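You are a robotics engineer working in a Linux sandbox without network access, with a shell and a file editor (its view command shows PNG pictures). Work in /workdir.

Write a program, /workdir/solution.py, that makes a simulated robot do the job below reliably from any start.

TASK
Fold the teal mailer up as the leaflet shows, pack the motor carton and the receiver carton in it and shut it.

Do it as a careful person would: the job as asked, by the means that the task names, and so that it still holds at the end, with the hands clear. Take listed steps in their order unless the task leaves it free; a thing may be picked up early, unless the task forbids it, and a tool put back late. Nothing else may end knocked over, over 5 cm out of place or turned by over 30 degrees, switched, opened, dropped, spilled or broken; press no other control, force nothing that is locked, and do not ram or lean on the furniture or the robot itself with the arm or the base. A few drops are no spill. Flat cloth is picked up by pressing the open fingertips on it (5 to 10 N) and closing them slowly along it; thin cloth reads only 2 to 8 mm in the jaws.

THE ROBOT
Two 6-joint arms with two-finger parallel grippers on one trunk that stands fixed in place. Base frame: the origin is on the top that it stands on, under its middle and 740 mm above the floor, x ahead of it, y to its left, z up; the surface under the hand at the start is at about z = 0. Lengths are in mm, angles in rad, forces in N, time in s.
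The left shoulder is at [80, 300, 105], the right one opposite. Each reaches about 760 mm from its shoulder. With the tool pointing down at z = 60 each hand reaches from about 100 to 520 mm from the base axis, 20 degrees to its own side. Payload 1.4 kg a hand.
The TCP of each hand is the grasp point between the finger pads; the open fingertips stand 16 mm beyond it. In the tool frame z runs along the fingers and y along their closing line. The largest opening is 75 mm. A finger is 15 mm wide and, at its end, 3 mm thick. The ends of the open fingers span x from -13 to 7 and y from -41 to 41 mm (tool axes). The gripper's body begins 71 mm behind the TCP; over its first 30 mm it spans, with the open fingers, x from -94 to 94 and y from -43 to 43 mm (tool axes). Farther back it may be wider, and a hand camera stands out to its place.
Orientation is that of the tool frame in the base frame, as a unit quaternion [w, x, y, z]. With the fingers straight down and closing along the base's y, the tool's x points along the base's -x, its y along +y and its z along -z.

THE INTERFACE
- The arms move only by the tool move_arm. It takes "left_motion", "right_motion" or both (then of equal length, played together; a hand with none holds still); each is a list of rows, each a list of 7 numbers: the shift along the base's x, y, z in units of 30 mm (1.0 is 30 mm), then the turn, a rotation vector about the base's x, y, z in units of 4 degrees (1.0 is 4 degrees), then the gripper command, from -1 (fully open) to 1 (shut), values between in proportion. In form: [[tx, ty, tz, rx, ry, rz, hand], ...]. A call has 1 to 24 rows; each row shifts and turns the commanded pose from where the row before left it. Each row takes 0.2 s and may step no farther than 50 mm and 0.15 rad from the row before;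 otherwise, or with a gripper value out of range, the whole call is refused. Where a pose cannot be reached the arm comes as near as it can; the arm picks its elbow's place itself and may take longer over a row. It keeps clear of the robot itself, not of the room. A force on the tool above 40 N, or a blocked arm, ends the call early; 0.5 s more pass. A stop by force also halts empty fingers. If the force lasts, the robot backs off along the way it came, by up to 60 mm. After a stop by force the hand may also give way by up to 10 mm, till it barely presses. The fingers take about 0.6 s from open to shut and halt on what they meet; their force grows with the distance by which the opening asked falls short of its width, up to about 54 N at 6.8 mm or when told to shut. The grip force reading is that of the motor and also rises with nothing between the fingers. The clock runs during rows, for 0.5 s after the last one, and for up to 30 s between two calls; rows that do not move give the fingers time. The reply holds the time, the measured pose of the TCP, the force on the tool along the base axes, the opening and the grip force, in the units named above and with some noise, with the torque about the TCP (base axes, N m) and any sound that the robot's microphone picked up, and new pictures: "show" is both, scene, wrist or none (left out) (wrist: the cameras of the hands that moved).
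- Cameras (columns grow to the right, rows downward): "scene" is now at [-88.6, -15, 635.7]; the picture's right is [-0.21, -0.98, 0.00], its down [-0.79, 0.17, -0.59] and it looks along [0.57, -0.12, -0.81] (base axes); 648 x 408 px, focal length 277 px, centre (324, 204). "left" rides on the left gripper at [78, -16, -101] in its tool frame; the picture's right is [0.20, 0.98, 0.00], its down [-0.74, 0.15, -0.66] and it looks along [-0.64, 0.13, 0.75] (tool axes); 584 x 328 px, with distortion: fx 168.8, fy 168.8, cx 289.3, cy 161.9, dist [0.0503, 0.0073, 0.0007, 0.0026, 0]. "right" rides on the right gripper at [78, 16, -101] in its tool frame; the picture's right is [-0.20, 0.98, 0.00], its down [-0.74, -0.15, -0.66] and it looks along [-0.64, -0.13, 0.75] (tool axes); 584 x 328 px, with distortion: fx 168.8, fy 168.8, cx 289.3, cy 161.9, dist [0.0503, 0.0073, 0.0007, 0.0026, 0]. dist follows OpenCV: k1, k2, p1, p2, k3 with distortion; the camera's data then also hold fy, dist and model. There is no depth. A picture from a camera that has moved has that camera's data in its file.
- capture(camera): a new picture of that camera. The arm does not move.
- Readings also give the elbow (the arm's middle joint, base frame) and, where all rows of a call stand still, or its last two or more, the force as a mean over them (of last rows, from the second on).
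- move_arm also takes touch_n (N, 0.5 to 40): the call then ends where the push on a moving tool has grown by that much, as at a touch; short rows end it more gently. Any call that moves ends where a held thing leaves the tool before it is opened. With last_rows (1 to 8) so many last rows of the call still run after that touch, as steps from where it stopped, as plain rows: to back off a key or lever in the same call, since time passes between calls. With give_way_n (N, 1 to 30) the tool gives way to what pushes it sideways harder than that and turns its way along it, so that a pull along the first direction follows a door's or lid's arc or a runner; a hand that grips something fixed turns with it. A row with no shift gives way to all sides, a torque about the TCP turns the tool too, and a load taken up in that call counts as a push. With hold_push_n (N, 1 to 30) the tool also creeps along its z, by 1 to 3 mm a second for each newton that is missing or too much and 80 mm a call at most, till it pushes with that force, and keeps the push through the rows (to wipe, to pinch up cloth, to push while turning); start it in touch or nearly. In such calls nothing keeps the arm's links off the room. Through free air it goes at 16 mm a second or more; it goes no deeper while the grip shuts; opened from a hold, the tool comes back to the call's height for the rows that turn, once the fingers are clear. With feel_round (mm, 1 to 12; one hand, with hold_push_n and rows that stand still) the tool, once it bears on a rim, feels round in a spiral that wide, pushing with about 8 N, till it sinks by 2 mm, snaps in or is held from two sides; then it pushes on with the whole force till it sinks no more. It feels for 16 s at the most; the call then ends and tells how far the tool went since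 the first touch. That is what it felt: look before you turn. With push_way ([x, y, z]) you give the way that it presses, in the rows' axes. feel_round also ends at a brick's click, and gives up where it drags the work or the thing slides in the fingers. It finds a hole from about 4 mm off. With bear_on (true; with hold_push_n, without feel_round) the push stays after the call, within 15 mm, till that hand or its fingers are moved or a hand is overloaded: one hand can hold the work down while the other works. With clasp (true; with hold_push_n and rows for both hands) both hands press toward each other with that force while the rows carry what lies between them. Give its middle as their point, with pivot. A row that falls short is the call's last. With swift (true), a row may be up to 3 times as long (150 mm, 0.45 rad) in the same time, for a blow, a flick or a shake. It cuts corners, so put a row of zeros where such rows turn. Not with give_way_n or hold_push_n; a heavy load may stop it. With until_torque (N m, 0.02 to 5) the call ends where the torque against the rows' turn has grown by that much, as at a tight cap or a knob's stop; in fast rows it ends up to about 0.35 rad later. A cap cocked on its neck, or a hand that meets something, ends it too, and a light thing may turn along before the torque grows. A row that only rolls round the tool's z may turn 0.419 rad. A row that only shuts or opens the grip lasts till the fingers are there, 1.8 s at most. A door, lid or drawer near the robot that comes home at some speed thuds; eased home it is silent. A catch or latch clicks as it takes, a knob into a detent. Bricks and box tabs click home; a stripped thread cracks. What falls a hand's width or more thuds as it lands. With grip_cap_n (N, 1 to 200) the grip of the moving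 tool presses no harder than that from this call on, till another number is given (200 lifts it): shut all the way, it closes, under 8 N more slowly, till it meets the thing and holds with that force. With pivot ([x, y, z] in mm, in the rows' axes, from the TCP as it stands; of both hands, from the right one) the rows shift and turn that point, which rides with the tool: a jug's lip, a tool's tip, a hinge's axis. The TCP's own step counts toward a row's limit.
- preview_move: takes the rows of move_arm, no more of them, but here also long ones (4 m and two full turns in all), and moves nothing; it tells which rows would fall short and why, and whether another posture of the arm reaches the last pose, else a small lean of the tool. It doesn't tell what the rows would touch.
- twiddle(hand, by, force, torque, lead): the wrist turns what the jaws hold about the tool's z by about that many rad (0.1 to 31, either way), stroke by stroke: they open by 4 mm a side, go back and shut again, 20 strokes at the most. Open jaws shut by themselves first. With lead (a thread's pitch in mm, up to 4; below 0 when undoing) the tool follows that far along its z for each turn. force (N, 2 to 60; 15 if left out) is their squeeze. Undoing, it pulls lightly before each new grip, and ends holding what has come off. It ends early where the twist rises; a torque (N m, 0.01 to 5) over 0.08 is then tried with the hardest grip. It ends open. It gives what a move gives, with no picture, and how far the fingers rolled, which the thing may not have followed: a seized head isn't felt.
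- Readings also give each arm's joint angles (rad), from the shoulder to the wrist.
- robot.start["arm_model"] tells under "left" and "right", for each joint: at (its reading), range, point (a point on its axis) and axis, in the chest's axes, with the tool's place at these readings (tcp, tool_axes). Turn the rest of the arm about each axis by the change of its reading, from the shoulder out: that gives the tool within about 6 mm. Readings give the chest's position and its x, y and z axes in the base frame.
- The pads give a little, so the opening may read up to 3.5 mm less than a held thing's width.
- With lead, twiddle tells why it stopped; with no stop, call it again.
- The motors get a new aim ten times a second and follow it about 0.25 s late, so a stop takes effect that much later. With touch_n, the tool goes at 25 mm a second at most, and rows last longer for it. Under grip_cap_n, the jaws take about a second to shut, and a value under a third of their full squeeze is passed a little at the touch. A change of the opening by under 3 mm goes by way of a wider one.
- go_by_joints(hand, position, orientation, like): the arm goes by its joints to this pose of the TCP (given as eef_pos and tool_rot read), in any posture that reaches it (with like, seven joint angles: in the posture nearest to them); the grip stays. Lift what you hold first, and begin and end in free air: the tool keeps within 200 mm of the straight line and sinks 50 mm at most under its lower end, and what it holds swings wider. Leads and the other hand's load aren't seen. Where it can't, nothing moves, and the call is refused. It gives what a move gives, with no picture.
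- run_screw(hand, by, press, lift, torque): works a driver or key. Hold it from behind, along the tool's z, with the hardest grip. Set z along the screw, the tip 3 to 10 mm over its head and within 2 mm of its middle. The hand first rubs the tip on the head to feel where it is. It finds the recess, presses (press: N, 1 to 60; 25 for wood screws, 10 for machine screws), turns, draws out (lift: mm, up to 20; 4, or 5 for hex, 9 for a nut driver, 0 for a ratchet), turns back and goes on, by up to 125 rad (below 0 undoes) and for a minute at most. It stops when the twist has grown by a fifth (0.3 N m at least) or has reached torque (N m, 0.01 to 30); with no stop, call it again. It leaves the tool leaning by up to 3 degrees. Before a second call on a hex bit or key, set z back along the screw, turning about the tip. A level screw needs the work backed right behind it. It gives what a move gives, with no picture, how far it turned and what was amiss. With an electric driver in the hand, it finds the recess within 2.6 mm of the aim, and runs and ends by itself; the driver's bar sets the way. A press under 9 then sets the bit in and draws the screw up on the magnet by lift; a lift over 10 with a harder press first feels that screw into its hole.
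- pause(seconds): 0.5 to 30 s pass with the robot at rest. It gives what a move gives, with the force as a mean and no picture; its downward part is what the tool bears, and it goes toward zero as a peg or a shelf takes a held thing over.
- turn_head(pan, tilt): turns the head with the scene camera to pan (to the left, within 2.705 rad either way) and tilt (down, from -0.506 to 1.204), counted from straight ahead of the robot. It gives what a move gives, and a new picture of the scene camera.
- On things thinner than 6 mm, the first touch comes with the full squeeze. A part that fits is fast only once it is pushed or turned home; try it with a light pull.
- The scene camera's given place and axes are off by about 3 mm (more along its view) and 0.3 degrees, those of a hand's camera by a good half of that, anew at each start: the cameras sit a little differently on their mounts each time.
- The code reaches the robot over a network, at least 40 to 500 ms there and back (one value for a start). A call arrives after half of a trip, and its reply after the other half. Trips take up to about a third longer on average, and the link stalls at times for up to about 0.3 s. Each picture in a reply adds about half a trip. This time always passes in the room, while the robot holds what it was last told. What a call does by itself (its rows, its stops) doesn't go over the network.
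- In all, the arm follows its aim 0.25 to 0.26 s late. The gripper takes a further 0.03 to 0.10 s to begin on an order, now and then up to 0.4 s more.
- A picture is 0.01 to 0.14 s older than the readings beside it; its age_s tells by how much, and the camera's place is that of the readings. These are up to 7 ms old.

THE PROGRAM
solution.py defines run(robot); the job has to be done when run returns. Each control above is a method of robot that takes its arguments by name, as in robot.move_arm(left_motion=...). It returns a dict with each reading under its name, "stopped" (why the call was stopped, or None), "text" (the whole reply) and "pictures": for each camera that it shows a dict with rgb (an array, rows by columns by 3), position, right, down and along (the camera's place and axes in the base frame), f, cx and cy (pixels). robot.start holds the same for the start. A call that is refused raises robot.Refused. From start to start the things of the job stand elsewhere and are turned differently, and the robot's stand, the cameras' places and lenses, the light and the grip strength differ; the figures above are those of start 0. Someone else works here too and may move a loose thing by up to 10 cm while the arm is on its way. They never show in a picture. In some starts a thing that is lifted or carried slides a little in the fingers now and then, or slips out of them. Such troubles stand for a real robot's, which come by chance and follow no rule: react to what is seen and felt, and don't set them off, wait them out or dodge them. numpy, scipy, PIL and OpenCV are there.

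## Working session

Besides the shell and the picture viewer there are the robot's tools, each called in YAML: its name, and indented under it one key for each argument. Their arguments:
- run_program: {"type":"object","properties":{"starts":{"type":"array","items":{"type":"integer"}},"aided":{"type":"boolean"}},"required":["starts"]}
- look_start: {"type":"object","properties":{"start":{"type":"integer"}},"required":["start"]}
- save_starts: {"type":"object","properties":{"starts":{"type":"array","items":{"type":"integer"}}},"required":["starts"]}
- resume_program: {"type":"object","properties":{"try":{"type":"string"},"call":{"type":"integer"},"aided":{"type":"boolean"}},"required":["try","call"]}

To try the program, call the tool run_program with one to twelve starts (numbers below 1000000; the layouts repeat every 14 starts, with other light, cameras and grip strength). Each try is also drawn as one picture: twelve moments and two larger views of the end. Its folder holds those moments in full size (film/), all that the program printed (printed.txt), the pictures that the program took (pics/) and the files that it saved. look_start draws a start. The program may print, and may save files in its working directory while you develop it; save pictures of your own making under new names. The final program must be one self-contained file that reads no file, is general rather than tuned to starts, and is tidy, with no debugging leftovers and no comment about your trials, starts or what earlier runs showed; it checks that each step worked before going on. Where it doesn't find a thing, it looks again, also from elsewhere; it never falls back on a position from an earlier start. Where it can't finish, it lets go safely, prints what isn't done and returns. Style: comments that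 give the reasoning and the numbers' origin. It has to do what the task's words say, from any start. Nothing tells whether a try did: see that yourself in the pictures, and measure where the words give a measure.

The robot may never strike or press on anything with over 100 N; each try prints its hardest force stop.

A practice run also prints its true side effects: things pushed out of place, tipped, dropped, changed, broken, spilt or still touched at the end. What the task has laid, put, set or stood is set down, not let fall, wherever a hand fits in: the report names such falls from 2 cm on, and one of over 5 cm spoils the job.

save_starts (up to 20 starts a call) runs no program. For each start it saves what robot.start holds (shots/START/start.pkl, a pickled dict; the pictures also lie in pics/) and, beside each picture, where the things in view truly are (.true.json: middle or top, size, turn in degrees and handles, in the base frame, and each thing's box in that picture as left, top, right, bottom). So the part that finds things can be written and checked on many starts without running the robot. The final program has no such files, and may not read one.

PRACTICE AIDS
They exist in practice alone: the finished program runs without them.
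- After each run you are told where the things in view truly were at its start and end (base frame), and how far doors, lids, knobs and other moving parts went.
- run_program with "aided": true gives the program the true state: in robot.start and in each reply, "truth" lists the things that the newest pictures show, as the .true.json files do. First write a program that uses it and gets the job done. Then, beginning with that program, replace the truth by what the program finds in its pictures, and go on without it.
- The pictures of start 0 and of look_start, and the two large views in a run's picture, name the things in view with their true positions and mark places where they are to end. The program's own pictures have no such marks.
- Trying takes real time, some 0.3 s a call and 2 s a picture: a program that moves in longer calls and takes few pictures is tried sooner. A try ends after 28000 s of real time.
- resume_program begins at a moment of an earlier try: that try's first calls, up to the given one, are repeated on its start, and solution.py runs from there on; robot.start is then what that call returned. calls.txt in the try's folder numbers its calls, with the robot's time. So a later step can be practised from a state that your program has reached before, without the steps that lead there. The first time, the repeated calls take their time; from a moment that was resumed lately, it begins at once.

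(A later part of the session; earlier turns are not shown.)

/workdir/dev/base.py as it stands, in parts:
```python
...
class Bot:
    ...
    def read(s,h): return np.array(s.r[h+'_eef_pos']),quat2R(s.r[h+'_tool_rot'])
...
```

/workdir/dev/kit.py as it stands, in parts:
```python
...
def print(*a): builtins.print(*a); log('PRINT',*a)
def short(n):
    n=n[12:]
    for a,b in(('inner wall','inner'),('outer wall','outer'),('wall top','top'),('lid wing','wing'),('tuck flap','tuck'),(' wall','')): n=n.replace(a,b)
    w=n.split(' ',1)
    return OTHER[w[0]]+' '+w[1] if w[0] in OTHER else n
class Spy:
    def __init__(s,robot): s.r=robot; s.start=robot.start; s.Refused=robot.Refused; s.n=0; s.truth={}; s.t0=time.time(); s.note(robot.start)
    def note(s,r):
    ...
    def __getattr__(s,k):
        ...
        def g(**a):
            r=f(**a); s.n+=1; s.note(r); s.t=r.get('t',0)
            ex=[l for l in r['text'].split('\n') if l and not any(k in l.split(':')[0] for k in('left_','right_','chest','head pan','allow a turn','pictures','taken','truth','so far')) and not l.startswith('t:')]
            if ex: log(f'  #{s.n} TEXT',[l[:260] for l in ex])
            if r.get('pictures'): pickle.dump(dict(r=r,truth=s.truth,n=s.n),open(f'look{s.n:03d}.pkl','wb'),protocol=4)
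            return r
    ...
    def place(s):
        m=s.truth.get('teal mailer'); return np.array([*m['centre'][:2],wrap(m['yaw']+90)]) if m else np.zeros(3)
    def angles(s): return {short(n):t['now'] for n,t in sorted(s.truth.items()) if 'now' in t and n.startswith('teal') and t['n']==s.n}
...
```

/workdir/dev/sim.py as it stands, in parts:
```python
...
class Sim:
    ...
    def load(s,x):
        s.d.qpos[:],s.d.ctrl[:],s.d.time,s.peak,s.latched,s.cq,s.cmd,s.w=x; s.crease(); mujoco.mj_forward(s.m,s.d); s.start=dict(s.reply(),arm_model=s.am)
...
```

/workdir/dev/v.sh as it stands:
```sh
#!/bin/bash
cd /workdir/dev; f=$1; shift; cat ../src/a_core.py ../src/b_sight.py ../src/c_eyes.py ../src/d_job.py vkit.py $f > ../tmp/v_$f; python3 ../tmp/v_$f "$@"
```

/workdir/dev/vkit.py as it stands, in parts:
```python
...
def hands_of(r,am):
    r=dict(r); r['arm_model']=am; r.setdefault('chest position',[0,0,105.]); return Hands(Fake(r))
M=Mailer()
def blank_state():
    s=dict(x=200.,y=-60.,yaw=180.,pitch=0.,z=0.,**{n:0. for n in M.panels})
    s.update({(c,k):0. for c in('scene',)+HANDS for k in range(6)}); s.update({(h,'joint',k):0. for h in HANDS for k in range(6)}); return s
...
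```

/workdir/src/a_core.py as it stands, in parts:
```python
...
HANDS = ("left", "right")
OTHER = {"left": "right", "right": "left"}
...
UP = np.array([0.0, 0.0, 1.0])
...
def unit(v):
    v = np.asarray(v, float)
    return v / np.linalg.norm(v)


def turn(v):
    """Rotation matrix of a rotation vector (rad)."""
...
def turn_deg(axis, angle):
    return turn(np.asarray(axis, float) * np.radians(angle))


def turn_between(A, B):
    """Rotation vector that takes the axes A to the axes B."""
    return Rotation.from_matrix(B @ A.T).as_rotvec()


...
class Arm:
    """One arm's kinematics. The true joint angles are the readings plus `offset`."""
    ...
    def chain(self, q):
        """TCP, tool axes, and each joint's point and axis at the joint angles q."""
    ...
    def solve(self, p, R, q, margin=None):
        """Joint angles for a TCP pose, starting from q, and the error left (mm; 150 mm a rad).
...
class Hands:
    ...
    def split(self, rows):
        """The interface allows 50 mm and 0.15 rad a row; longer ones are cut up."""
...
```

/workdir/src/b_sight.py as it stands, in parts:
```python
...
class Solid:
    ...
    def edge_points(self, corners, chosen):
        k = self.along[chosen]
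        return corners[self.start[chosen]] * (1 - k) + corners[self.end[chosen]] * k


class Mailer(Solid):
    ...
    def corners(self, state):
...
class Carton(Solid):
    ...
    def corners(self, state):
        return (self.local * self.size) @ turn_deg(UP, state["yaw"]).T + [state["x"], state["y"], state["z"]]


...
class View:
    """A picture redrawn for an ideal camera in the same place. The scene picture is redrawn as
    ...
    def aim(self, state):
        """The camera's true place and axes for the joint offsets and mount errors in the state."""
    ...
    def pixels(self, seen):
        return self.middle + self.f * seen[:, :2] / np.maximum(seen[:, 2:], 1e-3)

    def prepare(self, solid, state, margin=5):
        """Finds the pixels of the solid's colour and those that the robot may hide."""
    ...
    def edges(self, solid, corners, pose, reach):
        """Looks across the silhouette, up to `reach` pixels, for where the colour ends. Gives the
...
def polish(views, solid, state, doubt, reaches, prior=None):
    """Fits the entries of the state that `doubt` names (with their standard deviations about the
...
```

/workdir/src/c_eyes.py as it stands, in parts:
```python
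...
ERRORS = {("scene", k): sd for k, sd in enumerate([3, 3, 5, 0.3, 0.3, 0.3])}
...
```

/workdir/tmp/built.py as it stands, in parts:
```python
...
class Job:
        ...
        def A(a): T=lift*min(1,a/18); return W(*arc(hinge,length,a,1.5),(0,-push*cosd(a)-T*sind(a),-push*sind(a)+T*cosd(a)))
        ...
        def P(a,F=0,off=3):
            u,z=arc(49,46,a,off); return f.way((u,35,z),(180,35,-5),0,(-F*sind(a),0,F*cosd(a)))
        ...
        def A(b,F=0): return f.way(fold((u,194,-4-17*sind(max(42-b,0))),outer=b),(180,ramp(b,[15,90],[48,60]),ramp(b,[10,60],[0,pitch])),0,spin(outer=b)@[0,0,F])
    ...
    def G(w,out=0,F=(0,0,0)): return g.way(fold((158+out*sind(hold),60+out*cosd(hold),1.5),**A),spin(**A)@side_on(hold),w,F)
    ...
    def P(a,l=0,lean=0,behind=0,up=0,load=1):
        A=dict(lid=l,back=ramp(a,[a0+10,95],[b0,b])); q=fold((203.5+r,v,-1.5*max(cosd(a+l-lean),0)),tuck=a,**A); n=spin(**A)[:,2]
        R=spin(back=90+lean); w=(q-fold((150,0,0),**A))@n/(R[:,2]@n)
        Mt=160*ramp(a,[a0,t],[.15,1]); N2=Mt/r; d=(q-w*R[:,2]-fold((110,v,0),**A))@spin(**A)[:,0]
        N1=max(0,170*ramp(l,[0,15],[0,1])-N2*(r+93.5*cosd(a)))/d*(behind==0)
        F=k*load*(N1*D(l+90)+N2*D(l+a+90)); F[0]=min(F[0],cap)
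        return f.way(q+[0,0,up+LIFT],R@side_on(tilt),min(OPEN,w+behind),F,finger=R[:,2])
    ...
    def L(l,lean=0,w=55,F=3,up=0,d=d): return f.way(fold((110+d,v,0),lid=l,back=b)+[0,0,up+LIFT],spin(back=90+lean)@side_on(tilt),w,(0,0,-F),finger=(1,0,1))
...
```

```bash
cd /workdir/runs; for r in $(ls | tail -4); do echo "##### $r"; cat $r/log.txt; done
```

```text
##### 060_start0
== #2 t5 real 8 calibrating the arms
#3 t0 LOOK [ 169. -106. -174.] err [ 4.   9.7 -0.1] tilt 0  
  ELBOW 351
#12 t0 LOOK [ 169. -106. -174.] err [ 4.   9.7 -0.1] tilt 0  
#12 t0 LOOK [ 169. -106. -174.] err [-7.5 -1.6 -0.6] tilt 0  
CAL True [ 0.5 -0.2  0.8  0.6  0.7  3.9] [-0.3 -0.5  0.9  1.1  0.2 -1. ] [ 3.9  4.4 -0.1 -0.5  0.4  0.6] [-1.1  0.1  0.1  0.1  0.   0. ] [ 0.   2.2  1.4  0.  -0.  -0. ]
== #12 t26 real 51 making room for the mailer
#13 t0 CARTON receiver ([247.0, 138.0, 9.0], -79.0, 0)  [-4.7 -3.2 -0.6]
#14 t0 CARTON receiver ([247.0, 138.0, 9.0], -79.0, 0)  [-4.6 -3.2 -0.6]
#16 t0 CARTON receiver ([247.0, 138.0, 9.0], -79.0, 0) wrist [-6.1 -3.7 -1.3]
#25 t0 CARTON receiver ([247.0, 297.0, 9.0], 56.0, 0)  [-3.7 -3.9 -1.9]
== #25 t51 real 89 making room for the mailer
#26 t0 CARTON motor ([164.0, -414.0, 10.0], 34.0, 0)  None
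#28 t0 CARTON motor ([164.0, -414.0, 10.0], 34.0, 0)  None
#30 t0 CARTON motor ([164.0, -414.0, 10.0], 34.0, 0)  None
#32 t0 CARTON motor ([164.0, -414.0, 10.0], 34.0, 0)  None
Traceback (most recent call last):
  File "solution.py", line 1043, in guarded
    try: f()
         ~^^
  File "solution.py", line 1048, in <lambda>
    guarded(lambda:(J.wake(),J.clear_bench()))
                             ~~~~~~~~~~~~~^^
  File "solution.py", line 944, in clear_bench
    self.until(f"making room for the mailer", aside, lambda n: self.shelve(name), 5)
    ~~~~~~~~~~^^^^^^^^^^^^^^^^^^^^^^^^^^^^^^^^^^^^^^^^^^^^^^^^^^^^^^^^^^^^^^^^^^^^^^
  File "solution.py", line 990, in new
    fn(s,*a,**k); return old(s,*a,**k)
                         ~~~^^^^^^^^^^
  File "solution.py", line 798, in until
    if done():
       ~~~~^^
  File "solution.py", line 942, in aside
    carton = self.find(name)
  File "solution.py", line 865, in find
    raise Setback(f"the {name} carton is not in sight")
<run_path>.Setback: the motor carton is not in sight

END real 103
##### 060_start4
== #2 t5 real 8 calibrating the arms
#3 t0 LOOK [282. -81. 145.] err [ 6.5 -6.8  0.7] tilt 0  
#12 t0 LOOK [282. -81. 145.] err [ 6.8 -7.4  0.6] tilt 0  
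#12 t0 LOOK [282. -81. 145.] err [-8.9  4.5  1.4] tilt 0  
CAL True [-2.2  0.   0.7  3.8 -1.9  0.2] [ 0.8 -0.5  0.9  0.1 -0.9  2.8] [-3.   2.1 10.2 -0.4 -0.2 -1. ] [-2.  -0.1 -1.2  0.  -0.1  0. ] [ 0.4 -0.1  0.3  0.  -0.  -0. ]
== #12 t25 real 50 making room for the mailer
#13 t0 CARTON receiver ([308.0, 159.0, 9.0], 37.0, 0)  [-12.8   4.4   1.5]
#14 t0 CARTON receiver ([308.0, 159.0, 9.0], 37.0, 0)  [-12.6   4.3   1.3]
#17 t0 CARTON receiver ([308.0, 159.0, 9.0], 37.0, 0) wrist [-14.7   5.7   2.2]
#27 t0 CARTON receiver ([261.0, 292.0, 9.0], -126.0, 0)  [-15.3   3.6   0.6]
== #27 t54 real 94 making room for the mailer
#28 t0 CARTON motor ([251.0, -448.0, 10.0], -119.0, 0)  [-1.7  3.3 -1.3]
END real 94
##### 060_start7
  UNREACH left [391.8 294.7 129. ] 1.2 [0.01, 0.44, 1.21, 1.52, 1.56, 0.01]
  UNREACH right [ 398.  -294.8  131.3] 1.4 [0.01, 0.45, 1.18, 1.52, 1.56, 0.01]
== #2 t4 real 6 calibrating the arms
#3 t0 LOOK [168. -59. 151.] err [ 2.   2.1 -0.1] tilt 0  
  ELBOW 351
#12 t0 LOOK [168. -59. 151.] err [ 1.9  2.1 -0.2] tilt 0  
#12 t0 LOOK [168. -59. 151.] err [ 2.9 -3.7 -1.3] tilt 0  
CAL True [ 1.5 -0.1  0.2 -3.3 -0.4 -1.2] [-1.7 -0.   0.4  0.2  0.2  1.3] [ 1.9 -3.   4.6  0.1 -0.1  0.9] [-1.5  1.1 -0.6 -0.   0.   0.1] [ 1.8 -2.5 -0.3  0.2 -0.  -0.1]
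== #12 t26 real 52 making room for the mailer
#13 t0 CARTON receiver ([101.0, 179.0, 9.0], 1.0, 0)  [ 9.2 -2.8 -1.9]
#14 t0 CARTON receiver ([101.0, 179.0, 9.0], 1.0, 0)  [ 9.2 -2.6 -2.1]
#16 t0 CARTON receiver ([101.0, 179.0, 9.0], 1.0, 0) wrist [ 8.4  0.3 -1.8]
  #17 TEXT ["left hand out of reach, approached as far as the arm can: row 1 (row 1: the arm would meet the robot's body; short by 7.0 mm and 0.0 rad)"]
PRINT making room for the mailer: a pose was out of reach
  UNREACH left [116.1 178.5 110. ] 17.7 [0.64, -0.29, 2.15, 1.46, 1.35, 0.61]
  UNREACH left [130.2 183.7 110. ] 6.8 [0.6, -0.25, 2.12, 1.46, 1.37, 0.5]
#20 t0 CARTON receiver ([101.0, 179.0, 9.0], 1.0, 0)  [ 9.1 -2.5 -2. ]
#21 t0 CARTON receiver ([101.0, 179.0, 9.0], 1.0, 0)  [ 9.1 -2.7 -1.7]
#23 t0 CARTON receiver ([101.0, 179.0, 9.0], 1.0, 0) wrist [ 8.3 -0.  -2.2]
  #24 TEXT ["left hand out of reach, approached as far as the arm can: row 1 (row 1: the arm would meet the robot's body; short by 12.0 mm and 0.017 rad)"]
PRINT making room for the mailer: a pose was out of reach
  UNREACH left [117.  180.8 110. ] 19.7 [0.63, -0.3, 2.15, 1.46, 1.36, 0.6]
  UNREACH left [131.  185.7 110. ] 8.4 [0.59, -0.26, 2.12, 1.46, 1.37, 0.49]
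#27 t0 CARTON receiver ([101.0, 179.0, 9.0], 1.0, 0)  [ 9.  -2.6 -1.2]
#28 t0 CARTON receiver ([101.0, 179.0, 9.0], 1.0, 0)  [ 9.1 -2.9 -2. ]
#30 t0 CARTON receiver ([101.0, 179.0, 9.0], 1.0, 0) wrist [ 8.3  0.3 -1.9]
  #31 TEXT ["left hand out of reach, approached as far as the arm can: row 1 (row 1: the arm would meet the robot's body; short by 8.0 mm and 0.0 rad)"]
PRINT making room for the mailer: a pose was out of reach
  UNREACH left [114.8 179.1 110. ] 18.9 [0.64, -0.3, 2.16, 1.46, 1.35, 0.61]
  UNREACH left [129.1 184.2 110. ] 7.9 [0.59, -0.26, 2.12, 1.46, 1.37, 0.5]
#34 t0 CARTON receiver ([101.0, 179.0, 9.0], 1.0, 0)  [ 9.2 -2.7 -2.1]
#35 t0 CARTON receiver ([101.0, 179.0, 9.0], 1.0, 0)  [ 9.2 -2.7 -1.7]
#37 t0 CARTON receiver ([101.0, 179.0, 9.0], 1.0, 0) wrist [ 8.3  0.2 -1.7]
  #38 TEXT ["left hand out of reach, approached as far as the arm can: row 1 (row 1: the arm would meet the robot's body; short by 11.0 mm and 0.0 rad)"]
PRINT making room for the mailer: a pose was out of reach
  UNREACH left [116.5 181.9  97.9] 3.7 [0.65, -0.19, 2.15, 1.46, 1.38, 0.61]
  UNREACH left [130.6 186.6 110. ] 9.4 [0.59, -0.27, 2.12, 1.46, 1.38, 0.49]
#41 t0 CARTON receiver ([101.0, 179.0, 9.0], 1.0, 0)  [ 9.  -2.7 -1.6]
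#42 t0 CARTON receiver ([101.0, 179.0, 9.0], 1.0, 0)  [ 9.  -2.6 -1.9]
#44 t0 CARTON receiver ([101.0, 179.0, 9.0], 1.0, 0) wrist [ 8.3  0.2 -1.9]
  #45 TEXT ["left hand out of reach, approached as far as the arm can: row 1 (row 1: the arm would meet the robot's body; short by 10.0 mm and 0.0 rad)"]
PRINT making room for the mailer: a pose was out of reach
  UNREACH left [115.6 179.5 110. ] 18.2 [0.64, -0.3, 2.15, 1.46, 1.36, 0.61]
  UNREACH left [129.8 184.5 110. ] 7.1 [0.6, -0.26, 2.12, 1.46, 1.37, 0.5]
#48 t0 CARTON receiver ([101.0, 179.0, 9.0], 1.0, 0)  [ 9.1 -2.7 -1.9]
Traceback (most recent call last):
  File "solution.py", line 1043, in guarded
    try: f()
         ~^^
  File "solution.py", line 1048, in <lambda>
    guarded(lambda:(J.wake(),J.clear_bench()))
                             ~~~~~~~~~~~~~^^
  File "solution.py", line 944, in clear_bench
    self.until(f"making room for the mailer", aside, lambda n: self.shelve(name), 5)
    ~~~~~~~~~~^^^^^^^^^^^^^^^^^^^^^^^^^^^^^^^^^^^^^^^^^^^^^^^^^^^^^^^^^^^^^^^^^^^^^^
  File "solution.py", line 990, in new
    fn(s,*a,**k); return old(s,*a,**k)
                         ~~~^^^^^^^^^^
  File "solution.py", line 806, in until
    raise GiveUp(what)
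<run_path>.GiveUp: making room for the mailer

END real 123
##### 060_start8
== #2 t6 real 8 calibrating the arms
#3 t0 LOOK [ 206. -107. -175.] err [-2.2  9.4 -0.3] tilt 0  
  ELBOW 351
#12 t0 LOOK [ 206. -107. -175.] err [-2.2  9.3 -0.3] tilt 0  
#12 t0 LOOK [ 206. -107. -175.] err [-3.7 -4.4 -0.4] tilt 0  
CAL True [-0.6  0.4  0.3  0.  -2.6  2.2] [ 0.  -0.5  0.6  0.6  1.2 -4.5] [ 5.3 -1.9  3.  -0.2  0.6  0.3] [-0.1  0.1  3.4  0.1  0.  -0. ] [-0.2  0.2 -0.5  0.1 -0.1 -0.1]
== #12 t26 real 50 making room for the mailer
#13 t0 CARTON receiver ([1.0, 131.0, 9.0], 98.0, 0)  [-1.6 -4.1  0.1]
#14 t0 CARTON receiver ([1.0, 131.0, 9.0], 98.0, 0)  [-1.4 -4.   0.5]
#19 t0 CARTON receiver ([77.0, 138.0, 9.0], 99.0, 0)  [-1.1 -4.6 -0.2]
#20 t0 CARTON receiver ([77.0, 138.0, 9.0], 99.0, 0)  [-1.1 -4.6  0.2]
#22 t0 CARTON receiver ([77.0, 138.0, 9.0], 99.0, 0) wrist [-3.1 -5.8 -1.2]
  #23 TEXT ["left hand out of reach, approached as far as the arm can: row 3 (row 3: the arm would meet the robot's body; short by 12.0 mm and 0.0 rad)"]
PRINT making room for the mailer: a pose was out of reach
#26 t0 CARTON receiver ([77.0, 138.0, 9.0], 99.0, 0)  [-1.1 -4.5  0.2]
#27 t0 CARTON receiver ([77.0, 138.0, 9.0], 99.0, 0)  [-1.2 -4.5 -0. ]
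#29 t0 CARTON receiver ([77.0, 138.0, 9.0], 99.0, 0) wrist [-2.8 -5.5 -1. ]
  #30 TEXT ["left hand out of reach, approached as far as the arm can: row 2 (row 2: the arm would meet the robot's body; short by 4.0 mm and 0.0 rad)"]
PRINT making room for the mailer: a pose was out of reach
#33 t0 CARTON receiver ([77.0, 138.0, 9.0], 99.0, 0)  [-1.2 -4.5 -0. ]
#34 t0 CARTON receiver ([77.0, 138.0, 9.0], 99.0, 0)  [-1.1 -4.8 -0.1]
#36 t0 CARTON receiver ([77.0, 138.0, 9.0], 99.0, 0) wrist [-3.  -5.8 -1. ]
  #37 TEXT ["left hand out of reach, approached as far as the arm can: row 4 (row 4: the arm would meet the robot's body; short by 14.0 mm and 0.0 rad)"]
PRINT making room for the mailer: a pose was out of reach
  #38 TEXT ["left hand out of reach, approached as far as the arm can: row 2 (row 2: the arm would meet the robot's body; short by 18.0 mm and 0.017 rad)"]
Traceback (most recent call last):
  File "solution.py", line 801, in until
    attempt(n)
    ~~~~~~~^^^
  File "solution.py", line 944, in <lambda>
    self.until(f"making room for the mailer", aside, lambda n: self.shelve(name), 5)
                                                               ~~~~~~~~~~~^^^^^^
  File "solution.py", line 929, in shelve
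    h, carton, pitch = self.pick(name, (-20, -10, 0, 10, 20))
                       ~~~~~~~~~^^^^^^^^^^^^^^^^^^^^^^^^^^^^^
  File "solution.py", line 909, in pick
    H.go({h: [self.on_carton(place, cam, pitch, z, OPEN) for z in (28, 0)]}, step=14, rest=1)
    ~~~~^^^^^^^^^^^^^^^^^^^^^^^^^^^^^^^^^^^^^^^^^^^^^^^^^^^^^^^^^^^^^^^^^^^^^^^^^^^^^^^^^^^^^
  File "solution.py", line 985, in new
    r=old(s,*a,**k); fn(s,r,*a,**k); return r
  File "solution.py", line 276, in go
    rows = rows[self.send(rows[:24], options):]
                ~~~~~~~~~^^^^^^^^^^^^^^^^^^^^
  File "solution.py", line 990, in new
    fn(s,*a,**k); return old(s,*a,**k)
                         ~~~^^^^^^^^^^
  File "solution.py", line 313, in send
    raise Setback(reply["stopped"] or "a pose was out of reach")
<run_path>.Setback: a pose was out of reach

During handling of the above exception, another exception occurred:

Traceback (most recent call last):
  File "solution.py", line 1043, in guarded
    try: f()
         ~^^
  File "solution.py", line 1048, in <lambda>
    guarded(lambda:(J.wake(),J.clear_bench()))
                             ~~~~~~~~~~~~~^^
  File "solution.py", line 944, in clear_bench
    self.until(f"making room for the mailer", aside, lambda n: self.shelve(name), 5)
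    ~~~~~~~~~~^^^^^^^^^^^^^^^^^^^^^^^^^^^^^^^^^^^^^^^^^^^^^^^^^^^^^^^^^^^^^^^^^^^^^^
  File "solution.py", line 990, in new
    fn(s,*a,**k); return old(s,*a,**k)
                         ~~~^^^^^^^^^^
  File "solution.py", line 804, in until
    self.recover()
    ~~~~~~~~~~~~^^
  File "solution.py", line 810, in recover
    H.go({h: [Way(force=(0, 0, 0), width=OPEN), Way(H.goal[h].tip * [1, 1, 0] + [0, 0, 110])] for h in HANDS}, step=15)
    ~~~~^^^^^^^^^^^^^^^^^^^^^^^^^^^^^^^^^^^^^^^^^^^^^^^^^^^^^^^^^^^^^^^^^^^^^^^^^^^^^^^^^^^^^^^^^^^^^^^^^^^^^^^^^^^^^^^
  File "solution.py", line 985, in new
    r=old(s,*a,**k); fn(s,r,*a,**k); return r
  File "solution.py", line 276, in go
    rows = rows[self.send(rows[:24], options):]
                ~~~~~~~~~^^^^^^^^^^^^^^^^^^^^
  File "solution.py", line 990, in new
    fn(s,*a,**k); return old(s,*a,**k)
                         ~~~^^^^^^^^^^
  File "solution.py", line 313, in send
    raise Setback(reply["stopped"] or "a pose was out of reach")
<run_path>.Setback: a pose was out of reach

END real 113
```

```bash
cd /workdir/dev; cat >> vkit.py <<'E'
def true_place(T):
    """blank pose from the centres of its flat panels"""
    m=T['teal mailer']; y0=m['yaw']+90; L={'inner wall':(0,180.5),'wall top':(0,147.6),'outer wall':(0,113.8),'front ear':(-79.7,102),'back ear':(79.7,102)}; a=[];b=[]
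    for s,sg in(('left',-1),('right',1)):
        for n,(u,v) in L.items():
            t=T.get(f'teal mailer {s} {n}')
            if t: a.append((u,sg*v)); b.append(t['centre'][:2])
    a=np.array(a+[(0,0)]); b=np.array(b+[m['centre'][:2]]); A=a-a.mean(0); B=b-b.mean(0); yaw=np.degrees(np.arctan2((A[:,0]*B[:,1]-A[:,1]*B[:,0]).sum(),(A*B).sum()))
    c=b.mean(0)-turn_deg(UP,yaw)[:2,:2]@a.mean(0); return dict(x=c[0],y=c[1],yaw=yaw)
E
cat > v7.py <<'E'
# per-view free camera poses against the blank at its true place
def free(v,st):
    for reach in(5,3,3):
        C=M.corners(st); pose=v.aim(st) if reach==5 else pose; ch,px,nr=v.edges(M,C,pose,reach); P=M.edge_points(C,ch)
        def f(x): return ((v.pixels((P-pose[0]-x[:3])@(turn(x[3:]/200)@pose[1]))-px)*nr).sum(1)
        from scipy.optimize import least_squares
        r=least_squares(lambda x:np.r_[f(x),x*0.02],np.zeros(6),loss='cauchy',f_scale=0.7); pose=(pose[0]+r.x[:3],turn(r.x[3:]/200)@pose[1])
    return pose,r.jac.T@r.jac,np.median(np.abs(r.fun[:-6]))*1.48,np.median(r.fun[:-6])
out=[]
sets=[]
for run in sys.argv[1:]:
    fs=sorted(glob.glob(f'/workdir/runs/{run}/look*.pkl')); am=pickle.load(open(f'/workdir/runs/{run}/states.pkl','rb'))[0]; L=[pickle.load(open(f,'rb')) for f in fs]
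    W=[l for l in L if 'left' in l['r']['pictures'] and 'right' in l['r']['pictures']]; S=[l for l in L if l['n']==W[-1]['n']+1][0]
    sets.append((run,am,S['truth'],S['r'],[(h,l['r']) for h in HANDS for l in W]))
s,log=pickle.load(open('/workdir/runs/006_start6/calib.pkl','rb')); sets.append(('006',s['arm_model'],{t['name']:t for t in s['truth']},s,[(r['hand'],r) for r in log]))
for run,am,T,sr,rs in sets:
    st=dict(blank_state(),**true_place(T)); V=[View(h,r['pictures'][h],hands_of(r,am)) for h,r in rs]; sv=View('scene',sr['pictures']['scene'],hands_of(sr,am))
    for v in V+[sv]: v.prepare(M,st)
    st,sd,fits=polish(V+[sv],M,st,ERRORS,(30,20,14,10,6,4,3,3)); print(run,true_place(T),fits)
    views=[];last={}
    for v in V+[sv]:
        pose,I,e,b=free(v,st); d=dict(name=v.name,pose=pose,I=I,e=e,centre=v.centre,axes=v.axes)
        if v.name!='scene': d.update(q=v.q,dir=np.sign(v.q-last.get(v.name,v.q))); last[v.name]=v.q
        views.append(d)
    print('  rms',np.array([d['e'] for d in views]))
    out.append(dict(run=run,am=am,place=true_place(T),views=views))
pickle.dump(out,open('/workdir/tmp/poses.pkl','wb'))
E
./v.sh v7.py 060_start0 060_start4 060_start7 060_start8; python3 -c "
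import pickle,numpy as np
np.set_printoptions(precision=3,suppress=True,linewidth=200)
import sys; sys.path.insert(0,'/workdir/src')
from a_core import *
for d in pickle.load(open('/workdir/tmp/poses.pkl','rb')):
  for h in HANDS:
    a=Arm(d['am'][h],np.array([0,0,105.])); p,R,P,A=a.chain(np.array([0,0,np.pi/2,0,np.pi/2,0])); print(d['run'],h,P[[0,1,2,3,5]].ravel().round(1),p.round(1))
"
```

```text
Traceback (most recent call last):
  File "/workdir/dev/../tmp/v_v7.py", line 1009, in <module>
    st=dict(blank_state(),**true_place(T)); V=[View(h,r['pictures'][h],hands_of(r,am)) for h,r in rs]; sv=View('scene',sr['pictures']['scene'],hands_of(sr,am))
                                                                                                                                               ~~~~~~~~^^^^^^^
  File "/workdir/dev/../tmp/v_v7.py", line 957, in hands_of
    r=dict(r); r['arm_model']=am; r.setdefault('chest position',[0,0,105.]); return Hands(Fake(r))
                                                                                    ~~~~~^^^^^^^^^
  File "/workdir/dev/../tmp/v_v7.py", line 174, in __init__
    self.command = {h: self.read_pose(h) for h in HANDS}
                       ~~~~~~~~~~~~~~^^^
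  File "/workdir/dev/../tmp/v_v7.py", line 187, in read_pose
    w, x, y, z = self.reading[h + "_tool_rot"]
                 ~~~~~~~~~~~~^^^^^^^^^^^^^^^^^
KeyError: 'left_tool_rot'
Traceback (most recent call last):
  File "<string>", line 6, in <module>
    for d in pickle.load(open('/workdir/tmp/poses.pkl','rb')):
                         ~~~~^^^^^^^^^^^^^^^^^^^^^^^^^^^^^^^
FileNotFoundError: [Errno 2] No such file or directory: '/workdir/tmp/poses.pkl'
```

```bash
cd /workdir/dev; sed -i "s/S\['truth'\],S\['r'\],/S['truth'],{**W[-1]['r'],**S['r']},/" v7.py
python3 - <<'E'
s=open('kit.py').read()
s=s.replace("s.t=r.get('t',0)","s.t=r.get('t',s.t); s.all={**s.all,**r}").replace("s.t0=time.time();","s.t0=time.time(); s.all=dict(robot.start);").replace("dict(r=r,truth","dict(r={k:v for k,v in s.all.items() if k!='arm_model'},truth")
open('kit.py','w').write(s)
E
./v.sh v7.py 060_start0 060_start4 060_start7 060_start8; python3 -c "
import pickle,numpy as np
np.set_printoptions(precision=3,suppress=True,linewidth=200)
import sys; sys.path.insert(0,'/workdir/src')
from a_core import *
for d in pickle.load(open('/workdir/tmp/poses.pkl','rb')):
  for h in HANDS:
    a=Arm(d['am'][h],np.array([0,0,105.])); p,R,P,A=a.chain(np.array([0,0,np.pi/2,0,np.pi/2,0])); print(d['run'],h,P[[0,1,2,3,5]].ravel().round(1),p.round(1))
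"
```

```text
060_start0 {'x': np.float64(168.63636363636363), 'y': np.float64(-106.0), 'yaw': np.float64(5.957597728643258)} [54, 70, 21, 31, 134, 109, 116, 138, 76, 45, 61, 42, 71, 93, 102, 111, 146]
  rms [0.2 0.2 0.1 0.2 0.3 0.2 0.2 0.2 0.3 0.2 0.3 0.2 0.1 0.2 0.2 0.2 0.2]
060_start4 {'x': np.float64(281.90909090909093), 'y': np.float64(-81.45454545454545), 'yaw': np.float64(-34.82050488191285)} [67, 58, 79, 73, 106, 121, 117, 107, 122, 99, 60, 98, 90, 79, 71, 147, 157]
  rms [0.4 0.2 0.3 0.2 0.3 0.3 0.3 0.2 0.2 0.2 0.1 0.2 0.2 0.1 0.2 0.2 0.4]
060_start7 {'x': np.float64(167.63636363636363), 'y': np.float64(-59.454545454545446), 'yaw': np.float64(-28.922592926504798)} [72, 69, 65, 49, 101, 108, 124, 128, 66, 62, 25, 52, 74, 75, 76, 109, 156]
  rms [0.3 0.3 0.3 0.2 0.2 0.2 0.3 0.3 0.2 0.2 0.3 0.2 0.2 0.2 0.1 0.2 0.3]
060_start8 {'x': np.float64(206.0), 'y': np.float64(-107.27272727272727), 'yaw': np.float64(5.088497022348)} [82, 88, 49, 75, 117, 124, 141, 155, 102, 74, 72, 73, 73, 106, 105, 133, 158]
  rms [0.2 0.2 0.2 0.2 0.2 0.2 0.2 0.3 0.3 0.2 0.3 0.2 0.2 0.2 0.2 0.3 0.2]
006 {'x': np.float64(277.4242555811198), 'y': np.float64(-81.3390427381733), 'yaw': np.float64(1.9174181455060044)} [38, 76, 122, 84, 74, 52, 53, 133, 40, 37, 83, 82, 44, 56, 36, 62, 111, 127, 85, 84, 44, 47, 33, 59, 37, 87, 17, 89, 50, 91, 46, 43, 80, 65, 75, 46, 89, 65, 12, 78, 70, 62, 52, 9, 45]
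  rms [0.3 0.2 0.2 0.3 0.2 0.2 0.3 0.3 0.2 0.2 0.3 0.3 0.2 0.2 0.1 0.4 0.3 0.2 0.2 0.2 0.2 0.2 0.2 0.3 0.2 0.5 0.3 0.2 0.2 0.3 0.4 0.4 0.2 0.2 0.2 0.2 0.2 0.2 0.3 0.3 0.2 0.2 0.2 0.3 0.4]
060_start0 left [ 60.  300.   64.1  80.  300.  105.   80.  299.9 369.  325.  300.  429.  434.3 299.9 429.1] [565.2 300.  385. ]
060_start0 right [  60.  -300.    64.1   80.  -300.   105.    80.  -300.   369.   325.  -300.   429.   434.3 -300.   429. ] [ 565.3 -300.   385.1]
060_start4 left [ 60.  300.   64.1  80.  300.  105.   80.  300.  369.  325.  300.  429.  434.3 300.  429. ] [565.3 300.  385. ]
060_start4 right [  60.  -300.    64.1   79.9 -300.   105.    80.  -299.9  369.1  325.1 -300.   429.   434.4 -300.   429. ] [ 565.3 -300.   384.9]
060_start7 left [ 60.  300.   64.1  80.  300.  105.   80.  300.  369.  324.9 299.9 429.1 434.3 300.  429.1] [565.3 300.  385.1]
060_start7 right [  60.  -300.    64.1   80.  -300.   105.    80.  -300.   369.   325.  -300.   429.1  434.3 -300.   429.1] [ 565.4 -300.   385. ]
060_start8 left [ 60.  300.   64.1  80.  300.  105.   80.  299.9 369.  324.9 300.  429.1 434.2 299.9 429.1] [565.2 300.  385.1]
060_start8 right [  60.  -300.    64.1   80.  -300.   105.    80.  -300.   369.   325.  -300.   429.1  434.3 -300.   429.1] [ 565.3 -300.   385.1]
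006 left [ 60.  300.   64.1  80.  300.  105.   79.9 300.  369.  325.  300.  429.1 434.3 300.  429.1] [565.3 299.9 385. ]
006 right [  60.  -300.    64.1   80.  -300.   105.    79.9 -300.   369.1  324.9 -300.   429.1  434.3 -300.   429.1] [ 565.3 -300.   385.1]
```

```bash
cd /workdir/dev; sed -i "s/(('left',-1),('right',1))/(('left',1),('right',-1))/" vkit.py; python3 - <<'E'
s=open('kit.py').read()
s=s.replace("""    w=n.split(' ',1)
    return OTHER[w[0]]+' '+w[1] if w[0] in OTHER else n""","    return n")
open('kit.py','w').write(s)
E
./v.sh v7.py 060_start0 060_start4 060_start7 060_start8 | grep -v rms
cat > v8.py <<'E'
from scipy.optimize import least_squares
D=pickle.load(open('/workdir/tmp/poses.pkl','rb')); np.set_printoptions(precision=2)
for d in D:
    d['arm']={h:Arm(d['am'][h],np.array([0,0,105.])) for h in HANDS}
    for v in d['views']:
        v['L']=np.linalg.cholesky(v['I']/1.0**2).T
        if v['name']!='scene':
            p,R,P,A=d['arm'][v['name']].chain(v['q']); v['read']=(p,R)
            ms=[(3,(P[2]+P[3])/2,.9),(6,p-R[:,2]*125-R[:,0]*30,1.2),(4,P[4],.4),(2,(P[1]+P[2])/2,1.0)]
            v['tau']=np.array([sum(m*A[i]@np.cross(c-P[i],[0,0,-9.81]) for k,c,m in ms if i<k) for i in range(6)])/1000
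def resid(d,x,G,play=None):
    place=d['place']; c=np.array([place['x'],place['y'],0]); T=turn_deg(UP,x[2]); out=[]
    for i,v in enumerate(d['views']):
        if v['name']=='scene':
            e=x[27:33]; pose=(v['centre']+v['axes']@e[:3],v['axes']@turn(np.radians(e[3:])))
        else:
            y=x[3:15] if v['name']=='left' else x[15:27]; e=y[6:]+np.r_[G[19:22],0,0,0]
            dq=y[:6]+G[:6]*v['dir']+G[6:12]*v['tau']+G[12:18]*np.tanh(v['tau']/0.05)
            p,R=v['read']; tp,tR=d['arm'][v['name']].pose(v['q']+np.radians(dq))
            pose=(tp+tR@R.T@(v['centre']+v['axes']@e[:3]-p),tR@R.T@v['axes']@turn(np.radians(e[3:])))
        mp=c+[x[0],x[1],0]+T@(v['pose'][0]-c)*(1+G[18]/100); mR=T@v['pose'][1]
        out.append(v['L']@np.r_[T.T@(pose[0]-mp),200*T.T@turn_between(mR,pose[1])])
    return out
S=np.array([.3,.3,.1]+([1,1,1,2.5,2.5,3]+[1.7,1.7,2,.17,.17,.17])*2+[3,3,5,.3,.3,.3])
def fit(use):
    GS=np.array([.2]*6+[.3,.3,.3,1,1,1]+[0,0,0,.2,.2,.2]+[1]+[2]*3)*use+1e-6
    f=lambda z:np.r_[np.concatenate([np.concatenate(resid(d,z[22+33*i:55+33*i]*S,z[:22]*GS)) for i,d in enumerate(D)]),z]
    from scipy.sparse import lil_matrix
    n=22+33*len(D); rows=sum(6*len(d['views']) for d in D); sp=lil_matrix((rows+n,n)); sp[:rows,:22]=1; r=0
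    for i,d in enumerate(D): sp[r:r+6*len(d['views']),22+33*i:55+33*i]=1; r+=6*len(d['views'])
    sp[rows:,:]=np.eye(n)
    from scipy.optimize._numdiff import approx_derivative,group_columns
    g=group_columns(sp); z=np.zeros(n)
    for it in range(5):
        r=f(z); J=approx_derivative(f,z,'2-point',abs_step=1e-4,sparsity=(sp,g)).toarray(); w=np.ones(len(r)); w[:rows]=1/(1+(r[:rows]/3)**2) if it else 1
        N=J.T@(J*w[:,None]); z=z-np.linalg.solve(N,J.T@(w*r))
    r=f(z); G=z[:22]*GS; sd=np.sqrt(np.diag(np.linalg.inv(N)))[:22]*GS
    print('rms',np.sqrt(np.mean(r[:rows]**2)),np.median(abs(r[:rows]))*1.48,'prior',np.sum(z[22:]**2)/(n-22))
    for a,b in((0,6),(6,12),(12,18),(18,22)): print(G[a:b],sd[a:b])
    for i,d in enumerate(D): x=z[22+33*i:55+33*i]*S; print(d['run'],x[:3],x[3:12],x[15:24],x[27:30],np.sqrt(np.mean(np.square(resid(d,x,G)))).round(1))
    return G
fit(np.zeros(22)); G=fit(np.ones(22)); pickle.dump(G,open('/workdir/tmp/G.pkl','wb'))
E
time ./v.sh v8.py
```

```text
060_start0 {'x': np.float64(168.63636363636363), 'y': np.float64(-106.0), 'yaw': np.float64(-174.0629356323551)} [84, 102, 21, 61, 182, 156, 164, 175, 107, 77, 77, 73, 110, 123, 123, 139, 215]
060_start4 {'x': np.float64(281.90909090909093), 'y': np.float64(-81.45454545454545), 'yaw': np.float64(145.18175328243646)} [128, 90, 94, 115, 176, 161, 162, 187, 145, 119, 90, 125, 197, 161, 155, 209, 264]
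060_start7 {'x': np.float64(167.63636363636363), 'y': np.float64(-59.454545454545446), 'yaw': np.float64(151.1329022220404)} [103, 102, 65, 81, 126, 137, 135, 163, 97, 92, 44, 82, 160, 136, 128, 162, 240]
060_start8 {'x': np.float64(206.0), 'y': np.float64(-107.27272727272727), 'yaw': np.float64(-174.94688149961686)} [113, 116, 52, 104, 195, 186, 180, 207, 131, 98, 95, 104, 114, 143, 131, 170, 241]
006 {'x': np.float64(260.36123372758556), 'y': np.float64(-82.94163721364207), 'yaw': np.float64(-171.18622144497948)} [116, 115, 167, 154, 137, 110, 110, 156, 87, 80, 125, 178, 94, 117, 104, 107, 140, 159, 107, 120, 115, 91, 106, 120, 146, 124, 99, 121, 104, 169, 165, 161, 161, 141, 145, 127, 166, 148, 80, 104, 141, 126, 125, 132, 279]
rms 4.714871983329319 2.323375554793067 prior 1.8394449702584188
[-0.  0. -0. -0. -0. -0.] [0. 0. 0. 0. 0. 0.]
[ 0.  0.  0.  0. -0.  0.] [0. 0. 0. 0. 0. 0.]
[0. 0. 0. 0. 0. 0.] [0. 0. 0. 0. 0. 0.]
[ 0. -0.  0. -0.] [0. 0. 0. 0.]
060_start0 [-1.29 -0.18 -0.08] [-0.29  0.18  1.02 -0.13  0.61  3.65 -0.98  1.87 -1.16] [-0.92  1.21  0.22  0.23 -0.73 -2.04  1.35  3.77  1.43] [3.6  0.78 0.65] 5.0
060_start4 [-1.26  0.84  0.26] [-2.66  2.04 -1.2   3.45 -2.32 -0.77 -3.05 -1.03 -0.29] [-0.69  0.64  0.2  -0.02 -1.14  2.47  1.23  0.79 -0.03] [-2.61 -3.68 12.65] 6.4
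060_start7 [ 0.29 -0.56 -0.55] [ 1.11 -1.3   1.64 -3.51 -0.68 -0.77 -2.06  1.37 -2.72] [-1.06  0.74 -0.36  0.35 -0.29  1.08  0.95 -4.92 -0.2 ] [ 1.51 -2.    3.59] 4.4
060_start8 [-0.46 -0.78 -0.01] [-1.27  0.49  0.73 -0.41 -2.71  2.   -0.38  2.57  1.56] [-0.15  0.7   0.28 -0.1   0.19 -5.12  1.47  2.65 -1.07] [ 3.69 -4.27  3.2 ] 4.9
006 [ 1.06 -0.17 -0.39] [ 0.74 -0.18  0.79 -2.11  1.14  3.7  -0.71 -0.27 -2.27] [-0.32  0.38  0.29 -0.44 -0.11 -0.47  1.16  1.26 -2.33] [-3.69 -0.39  4.37] 3.8
rms 3.25477611387606 1.6512841129966251 prior 1.9608123928252794
[-0.15 -0.03  0.01  0.03 -0.13 -0.  ] [0.01 0.01 0.01 0.01 0.01 0.01]
[ 0.    0.11  0.15  0.47 -0.86  0.33] [0.3  0.01 0.02 0.04 0.09 0.56]
[ 0.   -0.   -0.    0.04  0.14 -0.02] [0.   0.   0.   0.01 0.01 0.05]
[ 0.15 -0.47 -0.57  0.34] [0.05 0.54 0.53 0.62]
060_start0 [-1.35 -0.99 -0.02] [-0.27 -0.39 -0.28  0.13  0.67  3.79 -0.36  0.41 -0.06] [-0.82  0.3  -1.03  0.68 -0.26 -1.91 -0.18  1.06  2.11] [ 4.02  1.11 -0.28] 2.9
060_start4 [-1.17  0.92  0.23] [-2.52  1.35 -2.42  3.71 -2.   -0.66 -1.68 -1.78  0.94] [-0.62 -0.04 -1.15  0.54 -0.9   2.45  0.45 -1.93  0.87] [-2.85 -3.26 11.7 ] 5.3
060_start7 [ 0.3  -0.92 -0.64] [ 1.34 -1.73  0.36 -3.47 -0.32 -0.46 -0.2   0.7  -2.19] [-1.11 -0.49 -0.78  0.41 -0.08  1.11  1.36 -3.71  0.9 ] [ 1.51 -1.72  2.63] 3.3
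060_start8 [-0.66 -1.46  0.11] [-1.31 -0.47 -0.24 -0.25 -2.59  2.1   0.51  1.21  2.94] [-0.05 -0.09 -0.86  0.14  0.63 -5.06 -0.07  1.01 -0.49] [ 4.11 -3.79  2.2 ] 2.9
006 [ 1.27 -1.08 -0.41] [ 0.77 -1.54  0.69 -2.69  1.29  3.8  -1.68  1.49 -1.6 ] [-0.5  -0.43 -0.48 -0.44 -0.13 -0.57  1.52  1.12 -3.08] [-3.24 -0.11  3.44] 2.3
real	0m16.811s
user	0m17.897s
sys	0m0.088s
```

```bash
cd /workdir/dev; cat > v9.py <<'E'
from scipy.optimize import least_squares
import copy
D=pickle.load(open('/workdir/tmp/poses.pkl','rb')); np.set_printoptions(precision=2)
for d in D:
    d['arm']={h:Arm(d['am'][h],np.array([0,0,105.])) for h in HANDS}
    for v in d['views']:
        v['L']=np.linalg.cholesky(v['I']).T
        if v['name']!='scene':
            p,R,P,A=d['arm'][v['name']].chain(v['q']); v['read']=(p,R); v['P']=P; v['A']=A
            ms=[(3,(P[2]+P[3])/2,.9),(6,p-R[:,2]*125-R[:,0]*30,1.2),(4,P[4],.4),(2,(P[1]+P[2])/2,1.0)]
            v['tau']=np.array([sum(m*A[i]@np.cross(c-P[i],[0,0,-9.81]) for k,c,m in ms if i<k) for i in range(6)])/1000
def cols(v,fam):
    c=v['centre']; rot=lambda a,p:np.r_[np.cross(a,c-p),200*a]*np.pi/180; J=np.array([rot(v['A'][i],v['P'][i]) for i in range(6)]); P=v['P']; A=v['A']; tr=lambda a:np.r_[unit(a),0,0,0]
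    if fam=='off': return J*np.array([1.5,1.5,1.5,2.5,2.5,3])[:,None]
    if fam=='mount': return np.array([tr(a)*1.7 for a in v['axes'].T]+[rot(a,c)*.17 for a in v['axes'].T])
    if fam=='dir': return J*v['dir'][:,None]*.2
    if fam=='flex': return (J*(v['tau']*[0,.2,.2,.7,.7,.7])[:,None])[1:5]
    if fam=='sg': return (J*np.tanh(v['tau']/.05)[:,None]*.2)[3:5]
    if fam=='gain': return J*(v['q']-[0,.2,1.8,1,1.5,0])[:,None]*1
    if fam=='base': return np.array([tr(a)*3 for a in np.eye(3)]+[rot(a,P[0])*.5 for a in np.eye(3)[:2]])
    if fam=='baset': return np.array([tr(a)*3 for a in np.eye(3)])
    if fam=='len': return np.array([tr(P[2]-P[1])*2,tr(P[3]-P[2])*2,tr(P[4]-P[3])*2,tr(A[1])*2])
    if fam=='skew': return np.array([rot(np.cross(A[0],A[1]),P[1]),rot(unit(P[2]-P[1]),P[2]),rot(unit(P[3]-P[2]),P[3]),rot(np.cross(A[3],A[4]),P[4]),rot(np.cross(A[4],A[5]),P[5])])*.5
    if fam=='mrot': return np.array([rot(a,c)*2 for a in v['axes'].T])
def fit(d,h,fams,show=False):
    V=[v for v in d['views'] if v['name']==h]; a=d['arm'][h]; dq=np.zeros(6)
    for it in range(3):
        X=[];Y=[]
        for v in V:
            p,R=v['read']; tp,tR=a.pose(v['q']+np.radians(dq)); e=np.r_[v['pose'][0]-(tp+tR@R.T@(v['centre']-p)),200*turn_between(tR@R.T@v['axes'],v['pose'][1])]
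            C=np.vstack([cols(v,f) for f in fams]).T; X.append(v['L']@C); Y.append(v['L']@(e+C[:,:6]@(dq/[1.5,1.5,1.5,2.5,2.5,3])))
        X=np.vstack(X);Y=np.concatenate(Y); N=X.T@X+np.eye(X.shape[1]); z=np.linalg.solve(N,X.T@Y); dq=z[:6]*[1.5,1.5,1.5,2.5,2.5,3]
    if show: print(d['run'],h,dq,z[6:]); 
    if show>1: print((Y-X@z).reshape(-1,6))
    return np.sum((Y-X@z)**2)+z@z+np.linalg.slogdet(N)[1]
if __name__=='__main__':
  B=['off','mount']
  for fams in ([],['dir'],['dir','flex','sg'],['dir','flex','sg','gain'],['dir','flex','sg','base'],['dir','flex','sg','len'],['dir','flex','sg','skew'],['dir','flex','sg','mrot'],['dir','flex','sg','gain','base','len','skew']):
    print(np.array([fit(d,h,B+fams) for d in D for h in HANDS]).round(),fams)
  for d in D:
    for h in HANDS: fit(d,h,B+['dir','flex','sg'],1)
E
./v.sh v9.py
```

```text
[ 962. 1601. 2694. 1211. 1172. 1048.  776. 1583. 2552. 1460.] []
[ 600.  808. 1487.  872.  737.  516.  459.  521. 1701. 1079.] ['dir']
[ 310.  372. 1020.  373.  586.  194.  238.  309. 1092.  682.] ['dir', 'flex', 'sg']
[220. 268. 827. 253. 462. 185. 198. 248. 966. 634.] ['dir', 'flex', 'sg', 'gain']
[162. 167. 222. 167. 169. 144. 177. 171. 523. 385.] ['dir', 'flex', 'sg', 'base']
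[239. 339. 743. 254. 485. 189. 210. 208. 868. 602.] ['dir', 'flex', 'sg', 'len']
[ 231.  326.  733.  231.  394.  184.  218.  246. 1016.  624.] ['dir', 'flex', 'sg', 'skew']
[ 315.  378. 1023.  372.  590.  201.  247.  313. 1096.  690.] ['dir', 'flex', 'sg', 'mrot']
[178. 181. 226. 191. 185. 165. 189. 185. 454. 363.] ['dir', 'flex', 'sg', 'gain', 'base', 'len', 'skew']
060_start0 left [-0.66 -1.79  0.57 -0.61  0.43  3.5 ] [-0.66  0.14  0.31  1.91 -0.44 -0.28 -0.71 -1.5  -0.    0.77 -0.45  0.48  1.99  0.27  0.74 -2.06  2.    2.04]
060_start0 right [-0.99  2.37  0.51  0.92  0.51 -2.09] [ 0.11 -0.54  2.52  0.68  1.34  1.15 -1.78  1.05 -0.24 -0.32 -2.15  0.15 -2.15 -1.06  0.19 -2.48  1.87 -1.76]
060_start4 left [-2.19  3.22 -6.69  4.28 -2.23 -0.64] [-0.46 -3.09 -2.61 -1.49 -1.54 -1.07 -1.64 -0.74  1.07  1.04  0.19  0.27  0.54  2.72  0.39 -0.79  0.87  3.26]
060_start4 right [-0.88  1.98  1.82 -0.14 -0.41  2.42] [ 0.72 -0.51  0.3  -1.04  1.91  1.53 -0.9   1.04 -0.65  0.06 -1.21  0.3  -1.74 -1.5  -0.31 -3.17  2.4   0.68]
060_start7 left [ 1.07 -4.14  5.   -5.15 -0.2  -0.25] [-1.83  2.59  0.44  0.08  1.25  1.62 -0.13 -1.37 -0.37  1.17 -1.65  1.59  1.61 -1.73  0.75 -1.53  5.21 -1.28]
060_start7 right [-0.68  1.51  0.05  0.45  0.63  0.84] [ 0.87 -2.51  1.38  0.88  0.99  0.67 -1.17  2.64  0.57 -0.26 -2.08  0.77 -1.56 -0.31 -0.06 -3.53  1.46 -0.6 ]
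060_start8 left [-1.29 -1.   -0.04 -1.05 -2.51  1.97] [ 0.43  0.55  1.48  1.01 -0.84 -0.95 -0.83 -1.26 -0.21  0.78 -0.43  0.66  1.21  0.75  0.67 -1.36  2.38  1.1 ]
060_start8 right [-0.1   1.4  -1.54  1.21  1.54 -4.96] [ 0.42 -1.72  2.06  1.02 -1.52 -1.57 -1.31  2.3   1.   -1.24 -2.61  0.46 -1.41  0.58 -0.03 -2.22  0.69 -3.04]
006 left [ 0.7  -2.31  1.27 -2.95  0.99  4.25] [-1.53  0.78 -0.73 -0.39  1.52  1.74 -0.67 -0.26 -0.15 -0.28 -0.45  0.26  0.81  0.94 -0.41 -0.14  0.31  0.36]
006 right [-0.16 -0.62 -0.37 -0.25 -0.16 -0.6 ] [ 0.65 -0.14 -1.12 -0.42 -0.82 -1.08 -0.68 -1.05 -0.5   0.01 -0.51 -0.11  0.68  0.48  0.88  0.11  0.39  0.1 ]
```

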